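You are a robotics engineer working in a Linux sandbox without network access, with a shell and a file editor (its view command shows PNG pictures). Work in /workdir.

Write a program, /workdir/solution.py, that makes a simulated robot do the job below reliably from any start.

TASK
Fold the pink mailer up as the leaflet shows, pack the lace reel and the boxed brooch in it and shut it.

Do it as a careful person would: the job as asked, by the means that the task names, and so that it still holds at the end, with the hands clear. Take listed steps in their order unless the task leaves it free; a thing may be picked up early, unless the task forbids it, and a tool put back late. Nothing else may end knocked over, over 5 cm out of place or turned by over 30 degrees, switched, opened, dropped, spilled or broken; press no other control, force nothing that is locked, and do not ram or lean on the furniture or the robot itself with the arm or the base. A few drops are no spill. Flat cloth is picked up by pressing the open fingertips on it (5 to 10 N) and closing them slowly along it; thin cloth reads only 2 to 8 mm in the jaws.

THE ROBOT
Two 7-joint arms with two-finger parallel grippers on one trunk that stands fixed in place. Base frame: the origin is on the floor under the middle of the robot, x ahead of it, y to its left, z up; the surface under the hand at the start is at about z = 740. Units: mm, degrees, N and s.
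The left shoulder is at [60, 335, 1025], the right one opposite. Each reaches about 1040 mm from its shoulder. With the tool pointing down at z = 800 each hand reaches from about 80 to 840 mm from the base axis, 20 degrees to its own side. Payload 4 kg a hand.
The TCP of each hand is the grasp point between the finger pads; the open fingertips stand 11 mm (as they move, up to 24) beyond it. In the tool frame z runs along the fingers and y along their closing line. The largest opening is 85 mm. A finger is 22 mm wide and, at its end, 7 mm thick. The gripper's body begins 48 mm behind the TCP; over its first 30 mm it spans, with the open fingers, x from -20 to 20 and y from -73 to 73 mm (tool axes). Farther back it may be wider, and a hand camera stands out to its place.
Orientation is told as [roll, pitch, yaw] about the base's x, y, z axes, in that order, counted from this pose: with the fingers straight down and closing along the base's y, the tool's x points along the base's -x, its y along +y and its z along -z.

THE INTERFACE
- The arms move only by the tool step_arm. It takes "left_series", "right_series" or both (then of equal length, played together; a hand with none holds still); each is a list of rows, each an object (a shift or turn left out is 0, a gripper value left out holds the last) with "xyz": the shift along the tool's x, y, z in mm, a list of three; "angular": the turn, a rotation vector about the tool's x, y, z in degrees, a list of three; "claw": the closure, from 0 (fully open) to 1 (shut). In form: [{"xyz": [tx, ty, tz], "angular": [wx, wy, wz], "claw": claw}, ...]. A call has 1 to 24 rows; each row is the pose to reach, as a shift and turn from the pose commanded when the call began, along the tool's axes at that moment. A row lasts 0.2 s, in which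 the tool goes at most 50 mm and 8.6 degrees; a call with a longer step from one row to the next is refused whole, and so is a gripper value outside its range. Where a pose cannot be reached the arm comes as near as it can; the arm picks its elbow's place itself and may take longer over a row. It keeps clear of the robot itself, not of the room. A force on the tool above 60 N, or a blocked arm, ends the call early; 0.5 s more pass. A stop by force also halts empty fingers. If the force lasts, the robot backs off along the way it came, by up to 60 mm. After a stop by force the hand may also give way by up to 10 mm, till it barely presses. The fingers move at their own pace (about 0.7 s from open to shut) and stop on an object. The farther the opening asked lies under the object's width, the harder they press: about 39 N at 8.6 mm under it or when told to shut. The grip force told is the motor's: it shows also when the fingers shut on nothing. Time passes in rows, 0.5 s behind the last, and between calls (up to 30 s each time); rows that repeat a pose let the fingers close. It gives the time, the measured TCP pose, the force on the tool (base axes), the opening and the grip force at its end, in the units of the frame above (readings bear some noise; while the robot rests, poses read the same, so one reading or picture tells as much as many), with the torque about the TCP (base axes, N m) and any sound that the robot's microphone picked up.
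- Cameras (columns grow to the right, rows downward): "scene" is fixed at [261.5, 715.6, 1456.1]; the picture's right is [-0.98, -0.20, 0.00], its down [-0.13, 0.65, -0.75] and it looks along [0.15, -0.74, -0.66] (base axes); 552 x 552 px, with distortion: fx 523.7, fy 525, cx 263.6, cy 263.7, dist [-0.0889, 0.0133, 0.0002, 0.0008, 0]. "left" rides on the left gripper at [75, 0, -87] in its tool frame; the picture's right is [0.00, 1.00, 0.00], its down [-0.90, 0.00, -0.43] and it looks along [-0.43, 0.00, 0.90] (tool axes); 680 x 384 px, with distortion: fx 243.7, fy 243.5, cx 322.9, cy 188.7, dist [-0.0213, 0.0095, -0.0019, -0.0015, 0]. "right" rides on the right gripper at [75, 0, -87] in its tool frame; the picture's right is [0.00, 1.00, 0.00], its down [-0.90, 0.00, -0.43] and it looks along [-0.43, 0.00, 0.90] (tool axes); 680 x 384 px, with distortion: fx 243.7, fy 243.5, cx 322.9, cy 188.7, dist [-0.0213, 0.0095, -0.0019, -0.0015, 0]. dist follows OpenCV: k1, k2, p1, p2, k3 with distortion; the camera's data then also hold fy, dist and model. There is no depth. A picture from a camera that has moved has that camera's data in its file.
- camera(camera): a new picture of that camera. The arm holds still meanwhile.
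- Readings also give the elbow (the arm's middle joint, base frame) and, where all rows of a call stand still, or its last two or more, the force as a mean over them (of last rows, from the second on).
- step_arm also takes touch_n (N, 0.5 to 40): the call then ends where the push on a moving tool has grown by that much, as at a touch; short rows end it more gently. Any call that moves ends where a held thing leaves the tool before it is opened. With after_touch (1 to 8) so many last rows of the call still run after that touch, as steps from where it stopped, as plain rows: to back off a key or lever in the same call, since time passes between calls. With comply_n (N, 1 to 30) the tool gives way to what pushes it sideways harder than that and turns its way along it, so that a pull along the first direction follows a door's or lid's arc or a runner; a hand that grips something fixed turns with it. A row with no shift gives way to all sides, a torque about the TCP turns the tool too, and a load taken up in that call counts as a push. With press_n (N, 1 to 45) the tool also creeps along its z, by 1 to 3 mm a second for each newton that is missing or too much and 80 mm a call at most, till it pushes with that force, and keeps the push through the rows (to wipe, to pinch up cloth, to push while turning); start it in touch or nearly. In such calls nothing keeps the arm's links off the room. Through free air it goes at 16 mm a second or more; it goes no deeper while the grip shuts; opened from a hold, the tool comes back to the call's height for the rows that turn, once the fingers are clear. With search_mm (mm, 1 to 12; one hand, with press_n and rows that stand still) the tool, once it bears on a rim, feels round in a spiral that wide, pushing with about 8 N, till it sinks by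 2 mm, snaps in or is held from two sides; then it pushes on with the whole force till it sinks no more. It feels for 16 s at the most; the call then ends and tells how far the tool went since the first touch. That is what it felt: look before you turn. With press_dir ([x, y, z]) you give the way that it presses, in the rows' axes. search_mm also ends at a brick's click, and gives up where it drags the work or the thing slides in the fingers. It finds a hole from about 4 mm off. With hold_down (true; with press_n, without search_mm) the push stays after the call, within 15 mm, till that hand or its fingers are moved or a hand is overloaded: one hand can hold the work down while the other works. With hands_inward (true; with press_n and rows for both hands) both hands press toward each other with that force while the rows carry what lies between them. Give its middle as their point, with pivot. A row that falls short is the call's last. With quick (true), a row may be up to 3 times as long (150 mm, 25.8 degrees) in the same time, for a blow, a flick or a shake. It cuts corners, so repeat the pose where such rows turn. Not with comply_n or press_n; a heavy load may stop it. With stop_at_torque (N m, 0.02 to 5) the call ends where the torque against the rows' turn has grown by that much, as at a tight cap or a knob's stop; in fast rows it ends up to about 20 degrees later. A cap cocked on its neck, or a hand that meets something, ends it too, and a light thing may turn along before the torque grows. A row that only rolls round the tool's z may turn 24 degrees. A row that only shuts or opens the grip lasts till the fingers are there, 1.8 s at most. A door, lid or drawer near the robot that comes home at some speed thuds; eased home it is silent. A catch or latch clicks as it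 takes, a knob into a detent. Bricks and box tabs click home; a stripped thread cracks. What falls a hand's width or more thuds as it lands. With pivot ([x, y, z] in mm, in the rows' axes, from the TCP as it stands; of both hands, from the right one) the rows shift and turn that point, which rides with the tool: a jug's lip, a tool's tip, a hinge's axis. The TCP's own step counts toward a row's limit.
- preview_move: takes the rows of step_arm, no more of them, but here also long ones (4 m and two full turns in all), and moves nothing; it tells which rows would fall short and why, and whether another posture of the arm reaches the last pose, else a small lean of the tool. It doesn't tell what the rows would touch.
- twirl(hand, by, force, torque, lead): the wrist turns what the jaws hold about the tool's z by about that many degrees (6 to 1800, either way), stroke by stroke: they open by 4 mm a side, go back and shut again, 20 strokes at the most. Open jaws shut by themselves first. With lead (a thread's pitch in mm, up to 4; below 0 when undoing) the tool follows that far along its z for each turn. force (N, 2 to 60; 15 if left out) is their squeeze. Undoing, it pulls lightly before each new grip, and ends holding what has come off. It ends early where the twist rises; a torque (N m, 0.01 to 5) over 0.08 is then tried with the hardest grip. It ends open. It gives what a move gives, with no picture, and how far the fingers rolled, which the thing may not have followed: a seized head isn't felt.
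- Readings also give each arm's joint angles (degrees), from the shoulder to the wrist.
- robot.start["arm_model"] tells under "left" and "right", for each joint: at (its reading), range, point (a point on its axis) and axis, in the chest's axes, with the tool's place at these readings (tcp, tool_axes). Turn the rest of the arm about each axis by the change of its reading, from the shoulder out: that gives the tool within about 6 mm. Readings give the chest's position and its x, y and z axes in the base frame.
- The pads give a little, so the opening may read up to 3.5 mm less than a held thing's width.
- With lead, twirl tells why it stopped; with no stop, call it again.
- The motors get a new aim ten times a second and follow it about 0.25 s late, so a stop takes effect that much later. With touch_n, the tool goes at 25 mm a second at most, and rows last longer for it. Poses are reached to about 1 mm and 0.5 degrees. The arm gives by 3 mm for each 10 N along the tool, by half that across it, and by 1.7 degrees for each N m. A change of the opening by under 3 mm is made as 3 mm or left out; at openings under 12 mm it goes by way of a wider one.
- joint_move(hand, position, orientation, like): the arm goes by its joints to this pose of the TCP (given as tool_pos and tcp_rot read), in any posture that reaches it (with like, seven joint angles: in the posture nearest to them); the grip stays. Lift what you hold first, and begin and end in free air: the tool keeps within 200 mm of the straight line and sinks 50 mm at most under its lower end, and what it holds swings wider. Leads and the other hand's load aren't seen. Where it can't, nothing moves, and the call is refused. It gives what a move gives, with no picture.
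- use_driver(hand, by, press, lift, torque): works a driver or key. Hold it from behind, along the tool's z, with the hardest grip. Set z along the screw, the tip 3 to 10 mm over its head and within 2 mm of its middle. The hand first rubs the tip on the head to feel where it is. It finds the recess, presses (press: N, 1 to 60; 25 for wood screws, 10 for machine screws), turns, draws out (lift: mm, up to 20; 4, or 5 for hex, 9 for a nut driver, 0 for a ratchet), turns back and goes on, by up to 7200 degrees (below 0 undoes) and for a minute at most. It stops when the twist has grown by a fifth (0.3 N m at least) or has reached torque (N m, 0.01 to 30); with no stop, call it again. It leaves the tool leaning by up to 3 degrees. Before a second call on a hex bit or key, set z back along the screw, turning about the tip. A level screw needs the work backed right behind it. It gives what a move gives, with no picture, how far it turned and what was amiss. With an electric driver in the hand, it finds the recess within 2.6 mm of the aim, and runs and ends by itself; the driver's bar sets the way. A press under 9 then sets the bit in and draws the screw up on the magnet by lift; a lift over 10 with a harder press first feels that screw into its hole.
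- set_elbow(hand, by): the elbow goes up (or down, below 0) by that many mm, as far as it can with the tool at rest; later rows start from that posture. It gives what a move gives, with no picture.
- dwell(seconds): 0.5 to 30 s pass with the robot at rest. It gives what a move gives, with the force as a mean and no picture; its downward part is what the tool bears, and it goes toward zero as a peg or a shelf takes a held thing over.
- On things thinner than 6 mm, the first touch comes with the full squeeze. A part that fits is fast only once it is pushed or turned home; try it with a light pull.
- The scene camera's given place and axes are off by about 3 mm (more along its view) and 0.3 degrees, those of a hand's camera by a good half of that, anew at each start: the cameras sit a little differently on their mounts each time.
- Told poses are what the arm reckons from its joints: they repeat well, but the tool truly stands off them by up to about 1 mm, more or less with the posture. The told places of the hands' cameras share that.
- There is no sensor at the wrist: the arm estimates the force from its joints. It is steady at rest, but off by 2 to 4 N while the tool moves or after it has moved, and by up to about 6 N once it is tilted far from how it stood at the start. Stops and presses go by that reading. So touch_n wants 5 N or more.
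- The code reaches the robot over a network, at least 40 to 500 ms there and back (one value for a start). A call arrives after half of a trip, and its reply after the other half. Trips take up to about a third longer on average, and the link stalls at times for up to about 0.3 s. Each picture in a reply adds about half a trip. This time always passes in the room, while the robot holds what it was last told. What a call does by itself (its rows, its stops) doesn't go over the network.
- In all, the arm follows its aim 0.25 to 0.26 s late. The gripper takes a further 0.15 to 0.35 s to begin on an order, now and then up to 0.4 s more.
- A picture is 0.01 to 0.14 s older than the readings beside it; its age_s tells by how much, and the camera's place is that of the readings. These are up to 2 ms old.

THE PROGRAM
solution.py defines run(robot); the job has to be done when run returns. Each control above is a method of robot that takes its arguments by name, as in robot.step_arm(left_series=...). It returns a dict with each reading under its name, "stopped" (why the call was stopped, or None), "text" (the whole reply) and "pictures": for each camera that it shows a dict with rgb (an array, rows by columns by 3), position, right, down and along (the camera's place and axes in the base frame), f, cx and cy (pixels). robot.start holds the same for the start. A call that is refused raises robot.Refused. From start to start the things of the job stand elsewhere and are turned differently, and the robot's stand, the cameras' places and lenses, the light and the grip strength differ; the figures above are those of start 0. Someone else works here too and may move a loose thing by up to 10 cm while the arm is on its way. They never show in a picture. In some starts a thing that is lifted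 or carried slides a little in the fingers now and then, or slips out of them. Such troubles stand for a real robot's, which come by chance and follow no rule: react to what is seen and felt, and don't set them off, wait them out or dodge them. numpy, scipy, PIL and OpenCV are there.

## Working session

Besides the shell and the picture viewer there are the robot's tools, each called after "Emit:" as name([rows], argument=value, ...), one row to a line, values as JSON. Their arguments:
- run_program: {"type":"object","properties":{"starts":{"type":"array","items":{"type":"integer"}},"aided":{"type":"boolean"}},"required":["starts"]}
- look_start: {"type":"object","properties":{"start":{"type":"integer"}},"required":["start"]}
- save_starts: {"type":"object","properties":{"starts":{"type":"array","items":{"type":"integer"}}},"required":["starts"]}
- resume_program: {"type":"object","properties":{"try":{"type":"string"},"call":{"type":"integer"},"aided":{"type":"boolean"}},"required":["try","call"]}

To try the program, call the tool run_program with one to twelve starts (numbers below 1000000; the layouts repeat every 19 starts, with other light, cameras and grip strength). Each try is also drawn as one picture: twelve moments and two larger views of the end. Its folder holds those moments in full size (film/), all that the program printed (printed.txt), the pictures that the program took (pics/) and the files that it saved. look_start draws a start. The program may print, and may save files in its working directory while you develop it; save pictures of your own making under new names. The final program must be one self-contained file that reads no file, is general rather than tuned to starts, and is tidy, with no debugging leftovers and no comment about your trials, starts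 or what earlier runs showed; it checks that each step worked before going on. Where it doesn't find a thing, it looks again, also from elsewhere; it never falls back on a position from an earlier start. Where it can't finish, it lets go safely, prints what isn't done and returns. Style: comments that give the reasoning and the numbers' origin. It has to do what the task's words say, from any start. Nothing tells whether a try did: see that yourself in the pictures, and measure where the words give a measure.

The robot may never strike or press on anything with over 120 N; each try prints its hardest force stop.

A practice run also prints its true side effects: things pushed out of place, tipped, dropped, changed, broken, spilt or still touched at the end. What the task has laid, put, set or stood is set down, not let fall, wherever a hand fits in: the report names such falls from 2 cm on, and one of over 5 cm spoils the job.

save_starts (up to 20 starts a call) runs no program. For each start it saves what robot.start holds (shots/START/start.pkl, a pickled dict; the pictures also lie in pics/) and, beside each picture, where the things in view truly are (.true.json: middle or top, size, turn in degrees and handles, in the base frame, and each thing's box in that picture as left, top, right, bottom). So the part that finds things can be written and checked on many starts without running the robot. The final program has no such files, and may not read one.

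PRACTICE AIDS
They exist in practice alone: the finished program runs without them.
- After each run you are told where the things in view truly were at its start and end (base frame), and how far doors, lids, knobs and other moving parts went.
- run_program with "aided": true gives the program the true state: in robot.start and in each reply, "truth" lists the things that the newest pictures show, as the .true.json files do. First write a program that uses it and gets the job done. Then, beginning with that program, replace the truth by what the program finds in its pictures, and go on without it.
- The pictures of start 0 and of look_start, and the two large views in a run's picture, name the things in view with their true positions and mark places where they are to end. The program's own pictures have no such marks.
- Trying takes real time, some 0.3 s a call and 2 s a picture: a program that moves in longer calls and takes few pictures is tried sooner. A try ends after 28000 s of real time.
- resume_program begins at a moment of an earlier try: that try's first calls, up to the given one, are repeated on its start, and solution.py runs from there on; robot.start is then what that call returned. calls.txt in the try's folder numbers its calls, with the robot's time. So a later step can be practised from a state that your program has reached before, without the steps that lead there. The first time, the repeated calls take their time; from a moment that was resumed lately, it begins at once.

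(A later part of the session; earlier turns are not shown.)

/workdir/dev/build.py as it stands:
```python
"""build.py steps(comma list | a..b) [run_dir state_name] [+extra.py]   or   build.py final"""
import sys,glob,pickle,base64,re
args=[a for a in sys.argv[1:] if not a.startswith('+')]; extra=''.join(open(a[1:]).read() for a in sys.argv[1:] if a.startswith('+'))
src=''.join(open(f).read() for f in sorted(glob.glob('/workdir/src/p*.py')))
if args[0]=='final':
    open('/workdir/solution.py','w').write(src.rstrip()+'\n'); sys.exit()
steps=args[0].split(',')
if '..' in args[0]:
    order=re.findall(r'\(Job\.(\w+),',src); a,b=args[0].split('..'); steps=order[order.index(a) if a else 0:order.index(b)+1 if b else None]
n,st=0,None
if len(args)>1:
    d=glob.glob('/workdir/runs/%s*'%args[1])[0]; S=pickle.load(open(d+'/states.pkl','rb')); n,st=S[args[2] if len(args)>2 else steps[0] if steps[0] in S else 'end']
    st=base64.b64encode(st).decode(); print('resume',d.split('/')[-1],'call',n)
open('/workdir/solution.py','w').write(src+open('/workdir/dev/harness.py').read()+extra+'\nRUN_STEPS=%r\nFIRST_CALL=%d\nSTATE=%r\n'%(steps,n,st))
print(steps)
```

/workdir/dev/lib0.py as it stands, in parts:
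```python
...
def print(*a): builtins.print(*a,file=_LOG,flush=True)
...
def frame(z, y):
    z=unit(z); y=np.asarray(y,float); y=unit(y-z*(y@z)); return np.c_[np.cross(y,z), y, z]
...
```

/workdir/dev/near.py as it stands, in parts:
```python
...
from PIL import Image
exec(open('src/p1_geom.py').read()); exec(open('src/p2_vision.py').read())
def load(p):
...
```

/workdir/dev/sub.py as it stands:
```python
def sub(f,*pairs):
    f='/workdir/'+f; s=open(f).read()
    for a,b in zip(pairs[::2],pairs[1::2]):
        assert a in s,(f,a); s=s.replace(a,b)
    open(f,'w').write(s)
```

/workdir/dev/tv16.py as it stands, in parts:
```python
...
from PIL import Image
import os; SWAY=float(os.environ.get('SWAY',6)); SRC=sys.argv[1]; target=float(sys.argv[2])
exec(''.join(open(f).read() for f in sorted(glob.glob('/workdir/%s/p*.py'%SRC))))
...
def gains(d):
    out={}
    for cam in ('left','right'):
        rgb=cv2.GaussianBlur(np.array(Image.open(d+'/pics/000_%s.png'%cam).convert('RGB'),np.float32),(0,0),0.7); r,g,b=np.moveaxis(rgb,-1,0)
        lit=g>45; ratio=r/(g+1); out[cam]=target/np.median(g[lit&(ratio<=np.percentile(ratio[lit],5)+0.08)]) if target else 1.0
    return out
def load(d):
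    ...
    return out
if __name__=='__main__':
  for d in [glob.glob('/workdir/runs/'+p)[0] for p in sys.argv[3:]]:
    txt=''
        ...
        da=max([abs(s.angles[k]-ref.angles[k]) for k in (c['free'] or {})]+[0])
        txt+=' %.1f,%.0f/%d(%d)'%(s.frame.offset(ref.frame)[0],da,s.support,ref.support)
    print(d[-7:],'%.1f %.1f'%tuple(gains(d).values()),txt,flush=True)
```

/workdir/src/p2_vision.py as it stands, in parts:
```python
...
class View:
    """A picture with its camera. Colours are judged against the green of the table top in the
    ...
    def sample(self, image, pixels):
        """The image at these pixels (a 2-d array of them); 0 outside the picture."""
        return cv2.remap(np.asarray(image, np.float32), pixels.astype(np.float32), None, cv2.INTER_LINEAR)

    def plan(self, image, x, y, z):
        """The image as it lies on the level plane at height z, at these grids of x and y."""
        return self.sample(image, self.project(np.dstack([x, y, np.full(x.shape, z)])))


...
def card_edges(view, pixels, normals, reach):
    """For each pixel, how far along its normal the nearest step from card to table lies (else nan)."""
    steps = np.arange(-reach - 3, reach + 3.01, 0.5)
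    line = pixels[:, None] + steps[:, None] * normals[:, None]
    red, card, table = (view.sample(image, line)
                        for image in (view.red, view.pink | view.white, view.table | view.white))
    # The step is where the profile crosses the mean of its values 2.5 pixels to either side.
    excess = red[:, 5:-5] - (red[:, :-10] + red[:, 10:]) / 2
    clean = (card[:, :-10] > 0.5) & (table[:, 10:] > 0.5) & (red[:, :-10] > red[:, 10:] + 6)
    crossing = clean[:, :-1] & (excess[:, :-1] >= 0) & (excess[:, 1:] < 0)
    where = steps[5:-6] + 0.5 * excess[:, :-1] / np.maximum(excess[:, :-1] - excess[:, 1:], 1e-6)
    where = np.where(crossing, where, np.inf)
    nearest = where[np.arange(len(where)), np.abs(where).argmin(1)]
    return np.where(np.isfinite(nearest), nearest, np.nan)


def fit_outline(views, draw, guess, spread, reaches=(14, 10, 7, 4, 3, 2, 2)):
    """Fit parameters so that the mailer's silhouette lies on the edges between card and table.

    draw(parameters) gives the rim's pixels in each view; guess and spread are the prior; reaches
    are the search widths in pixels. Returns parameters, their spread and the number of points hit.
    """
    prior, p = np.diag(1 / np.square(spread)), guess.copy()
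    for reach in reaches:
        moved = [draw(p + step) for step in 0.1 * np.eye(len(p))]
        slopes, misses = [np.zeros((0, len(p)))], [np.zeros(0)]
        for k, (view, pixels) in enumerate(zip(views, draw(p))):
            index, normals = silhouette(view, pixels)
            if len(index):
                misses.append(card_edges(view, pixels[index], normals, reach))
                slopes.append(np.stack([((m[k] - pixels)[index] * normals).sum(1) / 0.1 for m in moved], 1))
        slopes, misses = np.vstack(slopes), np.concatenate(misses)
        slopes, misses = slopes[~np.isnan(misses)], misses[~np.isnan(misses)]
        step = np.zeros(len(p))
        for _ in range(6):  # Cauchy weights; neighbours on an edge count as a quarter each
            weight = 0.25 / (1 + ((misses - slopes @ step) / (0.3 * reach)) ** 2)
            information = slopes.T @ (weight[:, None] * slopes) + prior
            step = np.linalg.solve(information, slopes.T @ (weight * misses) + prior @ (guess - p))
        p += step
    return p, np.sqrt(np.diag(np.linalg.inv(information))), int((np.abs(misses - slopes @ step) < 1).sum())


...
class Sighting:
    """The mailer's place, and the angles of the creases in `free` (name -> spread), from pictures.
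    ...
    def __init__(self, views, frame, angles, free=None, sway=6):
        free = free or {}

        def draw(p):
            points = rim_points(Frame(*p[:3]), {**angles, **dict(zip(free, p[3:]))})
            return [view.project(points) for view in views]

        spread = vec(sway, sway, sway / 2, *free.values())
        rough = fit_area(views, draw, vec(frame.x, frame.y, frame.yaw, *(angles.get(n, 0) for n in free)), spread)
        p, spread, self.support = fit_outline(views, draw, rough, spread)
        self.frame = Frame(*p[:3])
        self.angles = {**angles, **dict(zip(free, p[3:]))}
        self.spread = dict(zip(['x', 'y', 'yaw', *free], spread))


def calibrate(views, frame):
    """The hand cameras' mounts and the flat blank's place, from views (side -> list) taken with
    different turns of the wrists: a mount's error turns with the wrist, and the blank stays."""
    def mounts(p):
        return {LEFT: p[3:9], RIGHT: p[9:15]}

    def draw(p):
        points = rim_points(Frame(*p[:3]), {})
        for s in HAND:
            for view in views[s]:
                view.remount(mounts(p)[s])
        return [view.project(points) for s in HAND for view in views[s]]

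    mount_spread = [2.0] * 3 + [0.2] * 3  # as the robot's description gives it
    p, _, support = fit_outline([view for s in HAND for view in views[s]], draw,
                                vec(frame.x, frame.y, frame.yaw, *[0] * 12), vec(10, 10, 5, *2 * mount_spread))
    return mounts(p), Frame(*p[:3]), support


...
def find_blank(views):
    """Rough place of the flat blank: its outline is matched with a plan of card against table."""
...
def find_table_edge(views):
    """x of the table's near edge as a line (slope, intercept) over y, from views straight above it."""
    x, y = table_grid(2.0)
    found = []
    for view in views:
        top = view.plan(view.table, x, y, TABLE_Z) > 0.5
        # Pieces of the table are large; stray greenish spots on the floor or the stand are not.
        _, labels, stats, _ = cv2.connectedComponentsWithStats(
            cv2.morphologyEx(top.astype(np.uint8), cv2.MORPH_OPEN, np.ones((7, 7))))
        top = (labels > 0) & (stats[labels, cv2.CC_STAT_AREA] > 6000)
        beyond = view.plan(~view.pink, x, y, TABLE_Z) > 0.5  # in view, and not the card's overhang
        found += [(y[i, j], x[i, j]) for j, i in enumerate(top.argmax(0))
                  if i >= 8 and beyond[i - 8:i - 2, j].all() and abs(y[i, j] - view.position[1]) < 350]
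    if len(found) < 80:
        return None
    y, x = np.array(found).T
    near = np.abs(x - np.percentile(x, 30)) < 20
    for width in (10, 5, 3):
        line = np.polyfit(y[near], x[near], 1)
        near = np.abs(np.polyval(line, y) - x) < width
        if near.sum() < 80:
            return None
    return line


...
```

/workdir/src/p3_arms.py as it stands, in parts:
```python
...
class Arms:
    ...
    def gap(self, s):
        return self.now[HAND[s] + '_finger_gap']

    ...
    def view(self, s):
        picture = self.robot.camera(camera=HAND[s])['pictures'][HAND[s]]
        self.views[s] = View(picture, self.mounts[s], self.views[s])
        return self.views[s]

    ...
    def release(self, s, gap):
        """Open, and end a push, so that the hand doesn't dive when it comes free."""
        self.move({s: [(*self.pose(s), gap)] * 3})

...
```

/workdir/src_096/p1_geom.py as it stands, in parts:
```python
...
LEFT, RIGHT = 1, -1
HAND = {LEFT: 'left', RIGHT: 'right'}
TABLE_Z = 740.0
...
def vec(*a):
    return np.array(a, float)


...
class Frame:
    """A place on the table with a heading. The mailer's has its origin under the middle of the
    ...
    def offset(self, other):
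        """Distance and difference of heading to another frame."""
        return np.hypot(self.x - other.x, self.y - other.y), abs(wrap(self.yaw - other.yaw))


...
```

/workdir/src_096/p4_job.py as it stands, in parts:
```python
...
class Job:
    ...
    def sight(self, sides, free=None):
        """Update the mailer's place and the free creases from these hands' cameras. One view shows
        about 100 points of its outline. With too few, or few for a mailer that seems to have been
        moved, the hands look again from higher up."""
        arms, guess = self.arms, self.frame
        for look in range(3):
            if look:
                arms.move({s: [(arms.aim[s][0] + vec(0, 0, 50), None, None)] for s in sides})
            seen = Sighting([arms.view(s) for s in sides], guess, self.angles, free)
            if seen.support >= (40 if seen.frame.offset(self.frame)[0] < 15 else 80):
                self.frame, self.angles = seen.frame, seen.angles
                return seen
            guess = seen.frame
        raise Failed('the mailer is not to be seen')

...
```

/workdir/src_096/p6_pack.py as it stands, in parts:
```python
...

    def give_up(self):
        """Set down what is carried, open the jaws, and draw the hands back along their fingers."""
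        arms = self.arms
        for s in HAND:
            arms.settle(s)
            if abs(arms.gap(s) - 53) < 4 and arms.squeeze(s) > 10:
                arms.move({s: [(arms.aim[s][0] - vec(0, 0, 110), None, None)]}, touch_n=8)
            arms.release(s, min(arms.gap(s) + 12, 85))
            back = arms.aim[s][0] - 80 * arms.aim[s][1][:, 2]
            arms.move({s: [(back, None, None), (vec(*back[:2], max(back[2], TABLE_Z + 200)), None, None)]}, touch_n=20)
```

```bash
cd /workdir && python - <<'E'
exec(open('dev/sub.py').read())
sub('src/p2_vision.py',
"""    are the search widths in pixels. Returns parameters, their spread and the number of points hit.
""","""    are the search widths in pixels. Returns parameters, their spread and each view's points hit.
""",
"""        slopes, misses = [np.zeros((0, len(p)))], [np.zeros(0)]
""","""        slopes, misses, owners = [np.zeros((0, len(p)))], [np.zeros(0)], []
""",
"""            if len(index):
                misses.append""","""            owners += [k] * len(index)
            if len(index):
                misses.append""",
"""        slopes, misses = np.vstack(slopes), np.concatenate(misses)
        slopes, misses = slopes[~np.isnan(misses)], misses[~np.isnan(misses)]
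""","""        found = ~np.isnan(np.concatenate(misses))
        slopes, misses, owners = np.vstack(slopes)[found], np.concatenate(misses)[found], np.array(owners, int)[found]
""",
"""    return p, np.sqrt(np.diag(np.linalg.inv(information))), int((np.abs(misses - slopes @ step) < 1).sum())
""","""    hits = np.bincount(owners[np.abs(misses - slopes @ step) < 1], minlength=len(views))
    return p, np.sqrt(np.diag(np.linalg.inv(information))), hits
""",
"""        p, spread, self.support = fit_outline(views, draw, rough, spread)
        self.frame = Frame(*p[:3])
""","""        p, spread, hits = fit_outline(views, draw, rough, spread)
        self.frame, self.support = Frame(*p[:3]), hits.sum()
""",
"""    different turns of the wrists: a mount's error turns with the wrist, and the blank stays.\"\"\"
""","""    different turns of the wrists: a mount's error turns with the wrist, and the blank stays.
    Also returns the points hit, by camera and view.\"\"\"
""",
"""    p, _, support = fit_outline([view for s in HAND for view in views[s]], draw,
                                vec(frame.x, frame.y, frame.yaw, *[0] * 12), vec(10, 10, 5, *2 * mount_spread))
    return mounts(p), Frame(*p[:3]), support
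""","""    p, _, hits = fit_outline([view for s in HAND for view in views[s]], draw,
                             vec(frame.x, frame.y, frame.yaw, *[0] * 12), vec(10, 10, 5, *2 * mount_spread))
    return mounts(p), Frame(*p[:3]), hits.reshape(2, -1)
""",
"""        beyond = view.plan(~view.pink, x, y, TABLE_Z) > 0.5  # in view, and not the card's overhang
""","""        beyond = view.plan(~view.pink & ~view.white, x, y, TABLE_Z) > 0.5  # in view, and no card or glare
""")
E
grep -n "support" src/*.py; cat > dev/tv19.py <<'E'
import sys
args=sys.argv[1:]; sys.argv=['x','src',args[0]]
exec(open('/workdir/dev/tv16.py').read().split("if __name__")[0])
def pic(f,g):
    p=json.load(open(f[:-4]+'.json')); p['rgb']=np.clip(np.array(Image.open(f).convert('RGB'))*g,0,255).astype(np.uint8); return p
for d in sorted(sum([glob.glob('/workdir/runs/'+a) for a in args[1:]],[])):
    K=gains(d); K['right']=1
    F=sorted(glob.glob(d+'/pics/*.png'))[3:]; L=[f for f in F if 'left' in f]; R=[f for f in F if 'right' in f]
    k=next(i for i,f in enumerate(L) if i and json.load(open(f[:-4]+'.json'))['along'][1]<-0.15 and json.load(open(f[:-4]+'.json'))['position'][2]>950 and abs(json.load(open(f[:-4]+'.json'))['right'][0])>0.9)
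    res=[]
    for gl in (1,K['left']):
        e=View(pic(d+'/pics/000_left.png',gl))
        V={LEFT:[View(pic(f,gl),np.zeros(6),e) for f in L[k-1:k+1]],RIGHT:[View(pic(f,1)) for f in R[k-1:k+1]]}
        if gl==1: fr=Sighting([V[1][0],V[-1][0]],find_blank([V[1][0],V[-1][0]]) or find_blank(V[1]+V[-1]),{}).frame
        res.append(calibrate(V,fr))
    # moved between the views: shift the second views
    mv=[]
    for dx,dy in ((25,0),(0,25),(8,8),(60,50)):
        V={LEFT:[View(pic(f,1)) for f in L[k-1:k+1]],RIGHT:[View(pic(f,1)) for f in R[k-1:k+1]]}
        for s in HAND: V[s][1].told=(V[s][1].told[0]+vec(dx,dy,0),V[s][1].told[1])
        h=calibrate(V,fr)[2]; mv.append('%d/%d'%(h.sum(0).min(),h.sum()))
    print(d[-8:],res[0][2].ravel(),res[1][2].ravel(),'dmount',res[1][0][LEFT]-res[0][0][LEFT],'df %.1f'%res[0][1].offset(res[1][1])[0],'moved',*mv,flush=True)
E
python dev/tv19.py 255 '096_*' '097_*'
```

```text
src/p2_vision.py:172:        self.frame, self.support = Frame(*p[:3]), hits.sum()
src/p4_job.py:96:            if seen.support >= (40 if seen.frame.offset(self.frame)[0] < 15 else 80):
src/p4_job.py:184:        seen = max((Sighting(both, frame, {}) for frame in guesses), key=lambda seen: seen.support)
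src/p4_job.py:185:        if seen.support < 70:
src/p4_job.py:239:        mounts, frame, support = calibrate({s: [views[s], arms.view(s)] for s in HAND}, self.frame)
src/p4_job.py:240:        if support < 400:  # of about 750: it has been moved between the views
start107 [172 212 143 197] [123  17 135 189] dmount [-1.  -0.   2.1  0.1 -0.1 -0.1] df 0.4 moved 57/375 98/351 111/524 12/320
start108 [165 202 170 204] [100 113 171 211] dmount [-0.1 -1.4  2.2  0.1  0.1  0. ] df 0.4 moved 44/365 65/269 135/515 22/362
start109 [201 191 173 203] [ 96 177 178 211] dmount [-1.3 -1.2  3.3  0.1 -0.1  0. ] df 0.2 moved 50/422 146/352 249/597 19/396
start110 [166 186 196 214] [140 149 196 188] dmount [ 0.4 -0.7  2.4  0.1  0.1  0.1] df 0.4 moved 48/401 149/339 163/518 22/389
start111 [182 226 187 201] [ 82 115 188 204] dmount [-0.8 -1.3  3.2  0.1 -0.   0. ] df 0.2 moved 50/427 112/267 214/653 17/406
start116 [203 282 196 272] [ 88   1 203 295] dmount [ 0.4  0.3  1.9  0.2 -0.1  0. ] df 0.6 moved 46/416 122/527 243/792 29/424
start118 [174 197 166 225] [ 50  14 197 237] dmount [-0.  -0.8 -0.2  0.2  0.   0. ] df 1.3 moved 61/423 55/401 162/538 11/369
_start93 [172 196 152 221] [150 169 152 203] dmount [ 0.1 -0.8  2.1  0.1  0.   0.1] df 0.6 moved 58/387 118/319 152/508 12/341
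_start94 [166 197 154 215] [147 202 151 207] dmount [0.1 0.  2.4 0.  0.  0. ] df 0.5 moved 39/350 78/250 134/493 24/349
_start95 [166 199 176 202] [ 97   4 179 215] dmount [-1.8 -0.6  2.1  0.1 -0.1  0. ] df 0.3 moved 46/390 170/348 148/491 13/356
rt500005 [178 212 176 206] [132  61 172 200] dmount [ 0.  -0.1  2.9  0.1  0.   0.1] df 0.6 moved 45/394 175/390 107/495 14/361
rt500007 [181 190 174 198] [110  74 176 190] dmount [-1.  -1.4  2.5  0.1 -0.   0. ] df 0.2 moved 43/392 114/277 198/584 5/362
rt500009 [163  97 184 212] [143  56 184 208] dmount [-0.7 -0.3  0.4  0.  -0.1 -0.1] df 0.0 moved 33/386 36/350 206/520 11/365
rt500010 [174 201 180 221] [ 88  22 185 203] dmount [-0.8 -0.1  3.1  0.1  0.1 -0. ] df 0.1 moved 42/388 165/344 132/462 21/374
rt500011 [196 235 196 182] [ 93 134 192 192] dmount [-1.2 -1.6  3.3  0.1 -0.1 -0.1] df 0.2 moved 91/430 42/434 221/617 25/420
rt500012 [173 208 191 212] [138 142 190 212] dmount [ 0.  -0.4  2.6  0.1  0.1  0.1] df 0.5 moved 48/417 189/396 201/521 24/402
rt500013 [164 197 177 201] [ 80  42 177 197] dmount [-1.2 -0.6  3.1  0.1  0.  -0. ] df 0.2 moved 47/391 146/322 121/467 20/367
rt500014 [167 191 167 201] [109  53 174 188] dmount [-0.2 -1.6  2.6  0.1  0.1  0.2] df 0.1 moved 43/373 66/390 139/483 24/358
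rt500015 [166 213 174 221] [ 80   7 184 183] dmount [ 0.1 -1.6  2.2 -0.2  0.   0.1] df 0.8 moved 46/420 112/263 235/562 8/377
```

```bash
cd /workdir && python - <<'E'
exec(open('dev/sub.py').read())
sub('src/p2_vision.py',
"""    red, card, table = (view.sample(image, line)
                        for image in (view.red, view.pink | view.white, view.table | view.white))
""","""    red, card, table, glare = (view.sample(image, line) for image in (
        view.red, view.pink | view.white, view.table | view.white, view.rgb[..., 0] > 248))
""",
"""    where = np.where(crossing, where, np.inf)
""","""    where += BLOOM * (glare[:, 10:-1] - glare[:, :-11])  # the overexposed side seems a pixel larger
    where = np.where(crossing, where, np.inf)
""")
s=open('dev/tv16.py').read()
s=s.replace("import os; ","import os; BLOOM=float(os.environ.get('BLOOM',0)); ")
s=s.replace("txt+=' %.1f,%.0f/%d(%d)'%","E.append(s.frame.offset(ref.frame)[0]); txt+=' %.1f,%.0f/%d(%d)'%").replace("if __name__=='__main__':","E=[]\nif __name__=='__main__':")
s+="  print('mean %.2f'%np.mean(E))\n"
open('dev/tv16.py','w').write(s)
s=open('dev/tv19.py').read()
s=s.replace("mv.append('%d/%d'%(h.sum(0).min(),h.sum()))","mv.append('%d'%(h.min(1).max()))")
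open('dev/tv19.py','w').write(s)
E
(BLOOM=0.8 python dev/tv19.py 255 '096_*' > /tmp/a.txt & BLOOM=1.3 python dev/tv19.py 255 '096_*' > /tmp/b.txt; wait); cat /tmp/a.txt; echo; cat /tmp/b.txt
R="089_start11 089_start16 089_start17 089_start4 089_start7 089_start9"
for b in 0 0.5 1; do (BLOOM=$b SWAY=1.5 python dev/tv16.py src 250 $R |tail -1 > /tmp/a.txt &  BLOOM=$b SWAY=1.5 python dev/tv16.py src 280 $R | tail -1 > /tmp/b.txt; wait); echo $b; cat /tmp/a.txt /tmp/b.txt; done
```

```text
start107 [167 179 130 202] [130  24 135 195] dmount [-0.2 -0.4  1.6  0.2 -0.  -0.1] df 0.5 moved 32 93 102 10
start108 [165 202 170 204] [105 122 172 209] dmount [ 0.2 -0.7  1.2  0.1  0.1 -0. ] df 0.1 moved 25 33 88 21
start109 [194 189 151 179] [104 161 143 181] dmount [-0.8 -0.7  1.7  0.1 -0.1 -0. ] df 0.3 moved 25 122 171 20
start110 [166 186 196 214] [146 169 196 208] dmount [ 0.3 -0.4  1.1  0.1  0.1  0.1] df 0.1 moved 28 102 108 22
start111 [169 223 184 197] [ 88 139 179 194] dmount [-0.7 -1.   2.1 -0.  -0.1 -0. ] df 0.6 moved 27 49 170 16
start116 [203 282 196 272] [ 75   2 202 293] dmount [ 0.6  0.1  1.   0.2 -0.1 -0. ] df 0.5 moved 31 63 195 21
start118 [165 187 144 219] [ 69  15 151 209] dmount [ 1.  -0.8  0.9  0.2 -0.   0.1] df 1.2 moved 33 25 171 10
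_start93 [172 196 152 221] [177 179 151 218] dmount [ 0.2 -0.1  0.7  0.   0.   0. ] df 0.2 moved 31 100 88 9
_start94 [157 198 167 186] [141 203 151 190] dmount [-0.1  0.2  1.1 -0.  -0.   0.1] df 0.2 moved 18 53 75 24
_start95 [164 206 171 185] [111   4 167 197] dmount [-1.1 -0.5  1.   0.1 -0.   0. ] df 0.5 moved 30 104 79 18

start107 [149 107 132 196] [118  21 140 196] dmount [ 0.2 -0.2  1.2  0.2 -0.  -0.1] df 0.5 moved 34 90 110 11
start108 [165 202 170 204] [108  97 165 216] dmount [ 0.4 -0.5  0.1  0.1  0.1 -0. ] df 0.2 moved 25 33 88 21
start109 [189 202 148 142] [ 95 140 131 158] dmount [-0.9 -0.3  0.7  0.1 -0.1 -0. ] df 0.8 moved 27 29 175 16
start110 [166 186 196 214] [120 137 205 243] dmount [ 0.2 -0.3  0.   0.1  0.1  0. ] df 0.2 moved 28 102 108 22
start111 [152 211 179 202] [ 86 116 178 199] dmount [-0.7 -0.7  1.6 -0.  -0.1 -0. ] df 0.8 moved 29 49 149 14
start116 [203 282 196 272] [ 73   3 201 297] dmount [ 0.9 -0.1  0.4  0.2 -0.1 -0. ] df 0.5 moved 31 63 195 21
start118 [162 195 134 172] [ 54  10 135 181] dmount [ 1.7 -0.2  0.1  0.2 -0.   0.1] df 1.8 moved 32 30 171 10
_start93 [172 196 152 221] [168 178 152 218] dmount [ 0.2 -0.4 -0.3  0.   0.   0. ] df 0.2 moved 31 100 88 9
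_start94 [155 194 157 152] [116 169 152 161] dmount [-0.1 -0.  -0.1 -0.  -0.   0.1] df 0.2 moved 12 52 76 16
_start95 [163 205 166 181] [112   5 167 175] dmount [-0.8 -0.7  0.2  0.1 -0.   0.1] df 0.8 moved 29 62 74 12
0
mean 1.00
mean 1.15
0.5
mean 0.88
mean 1.03
1
mean 0.79
mean 0.91
```

```bash
cd /workdir && python - <<'E'
exec(open('dev/sub.py').read())
sub('src/p2_vision.py',
"""    red, card, table, glare = (view.sample(image, line) for image in (
        view.red, view.pink | view.white, view.table | view.white, view.rgb[..., 0] > 248))
""","""    red, card, table = (view.sample(image, line)
                        for image in (view.red, view.pink | view.white, view.table | view.white))
""",
"""    where += BLOOM * (glare[:, 10:-1] - glare[:, :-11])  # the overexposed side seems a pixel larger
""","""    if view.washed_out:  # the overexposed side of an edge seems a pixel larger
        glare = view.sample(view.rgb[..., 0] > 248, line)
        where += glare[:, 10:-1] - glare[:, :-11]
""")
sub('src/p4_job.py',
"""        mounts, frame, support = calibrate({s: [views[s], arms.view(s)] for s in HAND}, self.frame)
        if support < 400:  # of about 750: it has been moved between the views
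""","""        mounts, frame, hits = calibrate({s: [views[s], arms.view(s)] for s in HAND}, self.frame)
        # A clear view shows 140 points or more. If neither camera has that in both, or a mount seems
        # off by four times its spread, the blank has been moved between the views.
        if hits.min(1).max() < 100 or max(np.abs(mount[:3]).max() for mount in mounts.values()) > 8:
""",
"""            seen = Sighting([arms.view(s) for s in sides], guess, self.angles, free)
            if seen.support >= (40 if seen.frame.offset(self.frame)[0] < 15 else 80):
""","""            views = [arms.view(s) for s in sides]
            # Washed-out pictures show a third of that or more: enough to correct the known place only.
            sway, enough = (1.5, 20) if all(view.washed_out for view in views) else (6, 40)
            seen = Sighting(views, guess, self.angles, free, sway)
            if seen.support >= (enough if seen.frame.offset(self.frame)[0] < 15 else 80):
""")
sub('src/p7_run.py' if 'def give_up' in open('src/p7_run.py').read() else 'src/p6_pack.py',
"""        \"\"\"Set down what is carried, open the jaws, and draw the hands back along their fingers.\"\"\"
""","""        \"\"\"Set down what is carried, open the jaws, and draw the hands back along their fingers,
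        till no flap is left between them.\"\"\"
""",
"""            arms.release(s, min(arms.gap(s) + 12, 85))
            back = arms.aim[s][0] - 80 * arms.aim[s][1][:, 2]
""","""            arms.release(s, np.clip(arms.gap(s) + 12, 30, 85))
            back = arms.aim[s][0] - 140 * arms.aim[s][1][:, 2]
""")
E
grep -h "mounts" runs/0[78]*/log.txt | cut -c1-150 | tail -22; python dev/build.py ..
```

```text
   mounts {1: array([ 1.2,  1.4, -2.7,  0. ,  0.1, -0.1]), -1: array([ 0.1,  2. , -1.1, -0.1, -0.1, -0.2])} lifter 1
   mounts {1: array([ 1.1,  0.6, -3.4, -0. ,  0.1,  0. ]), -1: array([-0.7,  3.3,  2.6,  0. ,  0.1, -0.1])} lifter 1
   mounts {1: array([ 1. ,  3.1, -2.8, -0.1,  0.2,  0.1]), -1: array([ 0.1,  2.6, -0.4,  0.1, -0.1,  0.1])} lifter -1
   mounts {1: array([ 0.4,  0.6, -0.5, -0.1,  0.1, -0. ]), -1: array([-0.4,  0.5, -1.6, -0.1, -0. , -0.1])} lifter 1
   mounts {1: array([-0.1,  1.3, -2.2, -0.2,  0.1,  0. ]), -1: array([ 2.1,  1.9,  0.6, -0. , -0.1,  0.2])} lifter 1
   mounts {1: array([-0.5,  0.3, -4.5, -0. ,  0.2,  0. ]), -1: array([-1. ,  3.2, -4. , -0.1, -0.1, -0.1])} lifter 1
   mounts {1: array([ 1.3,  2.3, -0.1, -0.1,  0. ,  0.3]), -1: array([-0.6, -0.2,  2. , -0.1, -0.1,  0. ])} lifter 1
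   mounts {1: array([ 0.8,  1.3, -0.9, -0. , -0.1,  0.1]), -1: array([ 0.2,  1.5,  1.6,  0.1, -0.1,  0.1])} lifter 1
   mounts {1: array([-0.6,  0.5,  0.9, -0. ,  0. ,  0. ]), -1: array([-0.3,  1.5,  1.6, -0. , -0.1,  0.2])} lifter 1
   mounts {1: array([-0.6, -0.2, -1.7, -0.2,  0.1,  0.1]), -1: array([ 1.2,  1.7, -0.6, -0.1, -0.1, -0.1])} lifter 1
   mounts {1: array([ 1.3, -0.4,  0.1, -0. ,  0.1, -0.1]), -1: array([-0.8,  1.9, -2.5, -0.2, -0.1, -0.1])} lifter 1
   mounts {1: array([ 0.1,  2.7,  2.3, -0.1,  0.2,  0.1]), -1: array([-0. ,  0.3,  0.5, -0. , -0.2,  0.2])} lifter -1
   mounts {1: array([ 2. ,  0.2, -2. , -0.1,  0. , -0. ]), -1: array([ 2.4,  0.7,  2.1, -0.1, -0.1,  0.1])} lifter 1
   mounts {1: array([ 0.9,  2.4,  0.6, -0.2,  0.1,  0.2]), -1: array([ 0.8,  0.9, -1.8,  0.1, -0.2,  0.3])} lifter -1
   mounts {1: array([ 2.3,  1.9, -1.4, -0. , -0.1, -0. ]), -1: array([ 0.2,  2.4,  1.2,  0.1, -0. ,  0.1])} lifter 1
   mounts {1: array([-0.8,  3.3,  0. , -0.1,  0.1,  0.2]), -1: array([-0.6,  1. , -1.8,  0. , -0. ,  0.2])} lifter -1
   mounts {1: array([ 1.1,  2.8, -2.6, -0.1,  0.2,  0.1]), -1: array([ 0.1,  2.6, -0.3,  0. , -0.1,  0.1])} lifter -1
   mounts {1: array([ 1.2,  3. , -1.2,  0.1,  0. , -0.1]), -1: array([ 0.7,  1. ,  0.2, -0.1,  0. ,  0.2])} lifter 1
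   mounts {1: array([-0.8,  2.4, -2.3, -0.1,  0.3,  0.5]), -1: array([-1. , -0.1,  0.8,  0.1, -0.1,  0.1])} lifter 1
   mounts {1: array([ 0.5,  1.3, -0.5, -0.1,  0.1, -0. ]), -1: array([-0.6,  0.6, -1.3, -0.1, -0.1, -0.1])} lifter 1
   mounts {1: array([ 1.6,  1.6, -3.4,  0.1,  0.1, -0. ]), -1: array([-1.5,  1.4,  3.5, -0. ,  0. ,  0. ])} lifter 1
['survey', 'place_blank', 'crease_back', 'fold_front', 'hold_back_wall', 'move_in', 'first_ears', 'first_raise', 'first_roll', 'change_hands', 'second_ears', 'second_raise', 'second_roll', 'let_go_of_box', 'pack_reel', 'pack_brooch', 'hold_lid', 'first_wing', 'hold_tuck', 'second_wing', 'bend_tuck', 'shut_lid', 'clear_hands']
```

Emit:
run_program(starts=[500009,88], aided=true)

```text
start 500009: the program ran to its end; ended at 386 s after 193 calls; force stops 0; side effects: none; picture: runs/098_start500009/film.png
truly, at the start (base frame, mm): pink mailer middle [477.0, -24.0, 741.0], turned -52.0 degrees; lace reel middle [390.0, 309.0, 749.0], turned 139.0 degrees; pink mailer inside top [480.0, -21.0, 743.0], turned -52.0 degrees; boxed brooch middle [442.0, -300.0, 749.0], turned -93.0 degrees; pink mailer right front ear middle [476.0, -155.0, 741.0], turned to -0.0 degrees (shut 90.0, open 0.0); pink mailer right inner wall middle [590.0, -168.0, 741.0], turned to -0.0 degrees (shut 90.0, open 0.0); pink mailer right wall top middle [569.0, -141.0, 741.0], turned to -0.0 degrees (shut 90.0, open 0.0); pink mailer right outer wall middle [548.0, -114.0, 741.0], turned to -0.0 degrees (shut 90.0, open 0.0); pink mailer left inner wall middle [363.0, 121.0, 741.0], turned to -0.0 degrees (shut 90.0, open 0.0); pink mailer front wall middle [412.0, -75.0, 741.0], turned to 0.0 degrees (shut 90.0,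 open 0.0); pink mailer left back ear middle [477.0, 107.0, 741.0], turned to 0.0 degrees (shut 90.0, open 0.0); pink mailer left wall top middle [384.0, 94.0, 741.0], turned to -0.0 degrees (shut 90.0, open 0.0); pink mailer left outer wall middle [406.0, 67.0, 741.0], turned to -0.0 degrees (shut 90.0, open 0.0); pink mailer left lid wing middle [547.0, 153.0, 741.0], turned to 0.0 degrees (shut 90.0, open 0.0); pink mailer right back ear middle [604.0, -54.0, 741.0], turned to 0.0 degrees (shut 90.0, open 0.0); pink mailer left front ear middle [349.0, 7.0, 741.0], turned to -0.0 degrees (shut 90.0, open 0.0)
truly, at the end (base frame, mm): pink mailer middle [436.0, -7.0, 741.0], turned -90.0 degrees; pink mailer right wall top middle [436.0, -87.0, 804.0], turned to 94.2 degrees (shut 90.0, open 0.0); pink mailer left wall top middle [435.0, 73.0, 804.0], turned to 92.9 degrees (shut 90.0, open 0.0); pink mailer right outer wall middle [436.0, -90.0, 773.0], turned to 89.6 degrees (shut 90.0, open 0.0); pink mailer left outer wall middle [435.0, 77.0, 773.0], turned to 89.6 degrees (shut 90.0, open 0.0); pink mailer right lid wing middle [437.0, -78.0, 779.0], turned to 93.4 degrees (shut 90.0, open 0.0); pink mailer left lid wing middle [437.0, 64.0, 779.0], turned to 92.5 degrees (shut 90.0, open 0.0); pink mailer right inner wall middle [436.0, -83.0, 773.0], turned to 85.1 degrees (shut 90.0, open 0.0); pink mailer left inner wall middle [435.0, 69.0, 774.0], turned to 86.4 degrees (shut 90.0, open 0.0); pink mailer lid middle [436.0, -7.0, 802.0], turned to 91.5 degrees (shut 90.0, open 0.0); pink mailer front wall middle [384.0, -7.0, 773.0], turned to 89.2 degrees (shut 90.0, open 0.0); pink mailer tuck flap middle [387.0, -7.0, 772.0], turned to 88.1 degrees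 (shut 90.0, open 0.0); pink mailer back wall middle [487.0, -7.0, 773.0], turned to 91.1 degrees (shut 90.0, open 0.0)
truly, parts that move: pink mailer right front ear turns from 90 (shut) to 0 (open) degrees: -0 at the start, -40 to 162 on the way, 89.4 at the end; pink mailer right inner wall turns from 90 (shut) to 0 (open) degrees: -0 at the start, -0 to 109.5 on the way, 85.1 at the end; pink mailer right wall top turns from 90 (shut) to 0 (open) degrees: -0 at the start, -0 to 99.4 on the way, 94.2 at the end; pink mailer right outer wall turns from 90 (shut) to 0 (open) degrees: -0 at the start, -0 to 90.4 on the way, 89.6 at the end; pink mailer left inner wall turns from 90 (shut) to 0 (open) degrees: -0 at the start, -0 to 109.7 on the way, 86.4 at the end; pink mailer front wall turns from 90 (shut) to 0 (open) degrees: 0 at the start, -0.1 to 143 on the way, 89.2 at the end; pink mailer left back ear turns from 90 (shut) to 0 (open) degrees: 0 at the start, 0 to 162.4 on the way, 89.5 at the end; pink mailer left wall top turns from 90 (shut) to 0 (open) degrees: -0 at the start, -0 to 98.8 on the way, 92.9 at the end

start 88: the program ran to its end; ended at 395 s after 189 calls; force stops 0; side effects: none; picture: runs/098_start88/film.png
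truly, at the start (base frame, mm): pink mailer middle [390.0, -80.0, 741.0], turned -104.0 degrees; lace reel middle [410.0, 203.0, 749.0], turned -142.0 degrees; pink mailer inside top [394.0, -81.0, 743.0], turned -104.0 degrees; boxed brooch middle [384.0, -476.0, 749.0], turned -106.0 degrees; pink mailer left inner wall middle [434.0, 99.0, 741.0], turned to -0.0 degrees (shut 90.0, open 0.0); pink mailer left wall top middle [426.0, 66.0, 741.0], turned to -0.0 degrees (shut 90.0, open 0.0); pink mailer left outer wall middle [418.0, 32.0, 741.0], turned to -0.0 degrees (shut 90.0, open 0.0); pink mailer right back ear middle [444.0, -199.0, 741.0], turned to 0.0 degrees (shut 90.0, open 0.0); pink mailer left back ear middle [494.0, 0.0, 741.0], turned to 0.0 degrees (shut 90.0, open 0.0); pink mailer right lid wing middle [526.0, -212.0, 741.0], turned to 0.0 degrees (shut 90.0, open 0.0); pink mailer right inner wall middle [345.0, -258.0, 741.0], turned to -0.0 degrees (shut 90.0, open 0.0); pink mailer right wall top middle [353.0, -225.0, 741.0], turned to -0.0 degrees (shut 90.0, open 0.0); pink mailer left front ear middle [336.0, 40.0, 741.0], turned to -0.0 degrees (shut 90.0, open 0.0); pink mailer right outer wall middle [362.0, -191.0, 741.0], turned to -0.0 degrees (shut 90.0, open 0.0); pink mailer left lid wing middle [572.0, -27.0, 741.0], turned to 0.0 degrees (shut 90.0, open 0.0); pink mailer back wall middle [470.0, -100.0, 741.0], turned to -0.0 degrees (shut 90.0, open 0.0)
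truly, at the end (base frame, mm): pink mailer right wall top middle [432.0, -203.0, 804.0], turned to 94.4 degrees (shut 90.0, open 0.0); pink mailer left wall top middle [436.0, -43.0, 804.0], turned to 93.0 degrees (shut 90.0, open 0.0); pink mailer right outer wall middle [432.0, -207.0, 773.0], turned to 89.6 degrees (shut 90.0, open 0.0); pink mailer left outer wall middle [436.0, -40.0, 773.0], turned to 89.6 degrees (shut 90.0, open 0.0); pink mailer right lid wing middle [434.0, -194.0, 779.0], turned to 92.7 degrees (shut 90.0, open 0.0); pink mailer right inner wall middle [433.0, -200.0, 773.0], turned to 85.0 degrees (shut 90.0, open 0.0); pink mailer left lid wing middle [437.0, -52.0, 779.0], turned to 93.0 degrees (shut 90.0, open 0.0); pink mailer lid middle [435.0, -123.0, 802.0], turned to 91.5 degrees (shut 90.0, open 0.0); pink mailer front wall middle [382.0, -122.0, 773.0], turned to 89.2 degrees (shut 90.0, open 0.0); pink mailer tuck flap middle [385.0, -122.0, 772.0], turned to 88.1 degrees (shut 90.0, open 0.0); pink mailer back wall middle [485.0, -124.0, 773.0], turned to 91.1 degrees (shut 90.0, open 0.0)
truly, parts that move: pink mailer left inner wall turns from 90 (shut) to 0 (open) degrees: -0 at the start, -0 to 109.6 on the way, 86.3 at the end; pink mailer left wall top turns from 90 (shut) to 0 (open) degrees: -0 at the start, -0 to 99.5 on the way, 93 at the end; pink mailer left outer wall turns from 90 (shut) to 0 (open) degrees: -0 at the start, -0 to 90.4 on the way, 89.6 at the end; pink mailer right back ear turns from 90 (shut) to 0 (open) degrees: 0 at the start, 0 to 161.3 on the way, 89.5 at the end; pink mailer left back ear turns from 90 (shut) to 0 (open) degrees: 0 at the start, -0.1 to 163 on the way, 89.5 at the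 end; pink mailer right lid wing turns from 90 (shut) to 0 (open) degrees: 0 at the start, -0.5 to 166.4 on the way, 92.7 at the end; pink mailer right inner wall turns from 90 (shut) to 0 (open) degrees: -0 at the start, -0 to 108.6 on the way, 85 at the end; pink mailer right wall top turns from 90 (shut) to 0 (open) degrees: -0 at the start, -0 to 99.2 on the way, 94.4 at the end
```

```bash
cd /workdir && dev/S 098; grep -h "fit \|creases\|mounts\|sight" runs/098_start500009/log.txt | cut -c1-170; cat > dev/x_glare.py <<'E'

# simulated exposure error of one hand camera
def _expose(p, g):
    p = dict(p); a = np.asarray(p['rgb']) * g
    if g < 1: a = a + np.random.default_rng(0).normal(0, 2.5, a.shape)
    p['rgb'] = np.clip(a, 0, 255).astype(np.uint8); return p
_run = run
def run(robot):
    pics = dict(robot.start['pictures'])
    cam = ('left', 'right')[int(abs(pics['scene']['position'][0]) * 10) % 2] if WHICH is None else WHICH
    g = LEVEL / float(View(pics[cam]).tint[1]); print('camera', cam, 'gain %.2f' % g)
    pics[cam] = _expose(pics[cam], g)
    class R:
        start, Refused = dict(robot.start, pictures=pics), robot.Refused
        def __getattr__(s, n): return getattr(robot, n)
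        def camera(s, camera):
            o = dict(robot.camera(camera=camera))
            if camera == cam: o['pictures'] = {cam: _expose(o['pictures'][cam], g)}
            return o
    _run(R())
WHICH, LEVEL = None, 270
E
python dev/build.py .. +dev/x_glare.py
```

```text
# 098_start500009
  sights 2,1,0/332 1,-0,-0/154 0,0,-1/138 0,-2,-0/145 -1,3,0/106 1,1,-0/143 0,0,-0/191 1,0,-1/104 0,0,0/92 0,1,-0/178 -0,2,0/253
  18 t56 take_posture:642 l F4,-3,0 e1 g0 r F-1,-4,-1 e1 g0 J[ -3   9 -38  97   6  76 144]
  35 t100 take_posture:642 l F1,2,30 e8 g0 r F0,-1,-1 e1 g0 J[  9   2   5 111 147 -68 -37]
  grip z26.4 G26
  79 t180 take_posture:642 l F1,2,17 e5 g3 r F0,-1,0 e5 g0 J[  3  44  38 124 109 -79 -10] [434 -5 0 t0]
  !! second_roll did not work
  147 t300 take_posture:642 l F4,-1,0 e1 g0 J[  4  43  37 125 108 -78 -11] r F0,0,1 e2 g0
  183 t366 tuck_in:1476 l F4,-4,2 e2 g51  bw=91 l=48 tf=115
  184 t367 tuck_in:1478 l F1,-1,4 e2 g51  l=67 tf=105
      lace reel true [18. 27. 12.] 95.0 0 
      boxed brooch true [-11. -32.  12.] -89.0 0 
  ALL DONE bw=90 fw=89 l=92 lbe=90 lfe=89 liw=86 llw=92 low=90 lwt=93 rbe=90 rfe=89 riw=85 rlw=93 row=90 rwt=94 tf=88
# 098_start88
  sights 1,-0,0/310 0,1,-1/178 -1,1,1/126 -1,0,0/203 -0,-1,0/114 -0,-1,0/159 0,2,-0/195 0,2,-0/100 0,2,0/77 0,1,0/193 -0,1,-0/308
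  18 t58 take_posture:642 l F0,-2,-1 e0 g0 J[ 30  19 -18  83   6  79 132] r F1,1,1 e1 g0
  35 t103 take_posture:642 l F0,-2,0 e1 g0 J[ 36   8  14 104 145 -60 -52] r F-2,-2,31 e8 g0 [372 -121 -3 t0]
  grip z27.3 G34
  80 t189 take_posture:642 l F-2,-2,-1 e5 g0 J[ 20  40  31 129  94 -70 -17] r F0,-2,21 e6 g3
  125 t276 take_posture:642 l F-1,-2,-1 e1 g85 J[ 42  16  27  96 140 -66 -46] r F-1,0,1 e1 g0
  143 t304 take_posture:642 l F0,0,0 e1 g0 J[ 20  40  31 129  94 -70 -17] r F0,0,1 e1 g0
  179 t372 tuck_in:1476 l F2,-3,-1 e4 g51  bw=91 l=49 tf=114
  180 t374 tuck_in:1478 l F-2,-1,3 e4 g50  l=69 tf=104
      lace reel true [20.5 27.4 12. ] -143.0 0 
      boxed brooch true [-12.4 -32.2  12. ] -91.0 0 
  ALL DONE bw=90 fw=89 l=92 lbe=90 lfe=89 liw=86 llw=93 low=90 lwt=93 rbe=90 rfe=89 riw=85 rlw=93 row=90 rwt=94 tf=88
   mounts {1: array([-0.3,  0. ,  0.8, -0. ,  0.1,  0. ]), -1: array([ 0.5,  2.1, -1.2, -0.1,  0.1, -0.1])} lifter -1
   sight [1.7 1.4 0.2] +- [0.2 0.2 0.1] n332 bw 39(37) l -2(0) fw -1(1)
   sight [ 1.4 -0.3 -0.3] +- [0.3 0.4 0.1] n154 fw 95(89) bw 39(37)
   sight [ 0.2  0.3 -0.6] +- [0.4 0.5 0.1] n138 fw 92(89) l 2(1)
   sight [ 0.1 -2.  -0.1] +- [0.4 0.6 0.1] n145 fw 78(79) lbe 40(80) lfe 40(86)
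   creases low 46(90) lwt 47(41) liw -5(2)
   sight [-1.2  2.7  0.5] +- [0.9 0.5 0.3] n106 rfe -32(-36)
   sight [ 0.6  0.9 -0.2] +- [0.6 0.6 0.3] n143 fw 91(90) rbe 40(90) rfe 39(87)
   creases row 46(90) rwt 44(42) riw -0(2)
   sight [ 0.2  0.3 -0.1] +- [0.3 0.3 0.2] n191 l 2(0) low 90(90) row 90(90)
   fit round 0.83 [392. 309.   0.] [390.0, 309.0, 749.0]
   sight [ 1.2  0.2 -0.8] +- [0.4 0.4 0.3] n104 
   fit round 0.91 [456.2  19.3   0. ] [455.0, 19.0, 752.0]
   fit square 0.84 [ 443. -300.   -3.] [442.0, -300.0, 749.0]
   sight [0.4 0.4 0.1] +- [0.6 0.4 0.4] n92 
   fit square 0.89 [426.2 -38.7  -1. ] [424.0, -39.0, 752.0]
   sight [ 0.1  0.6 -0.2] +- [0.3 0.3 0.2] n178 l 1(0)
   sight [-0.1  1.5  0.3] +- [0.2 0.3 0.2] n253 l 91(92) tf 108(88)
['survey', 'place_blank', 'crease_back', 'fold_front', 'hold_back_wall', 'move_in', 'first_ears', 'first_raise', 'first_roll', 'change_hands', 'second_ears', 'second_raise', 'second_roll', 'let_go_of_box', 'pack_reel', 'pack_brooch', 'hold_lid', 'first_wing', 'hold_tuck', 'second_wing', 'bend_tuck', 'shut_lid', 'clear_hands']
```

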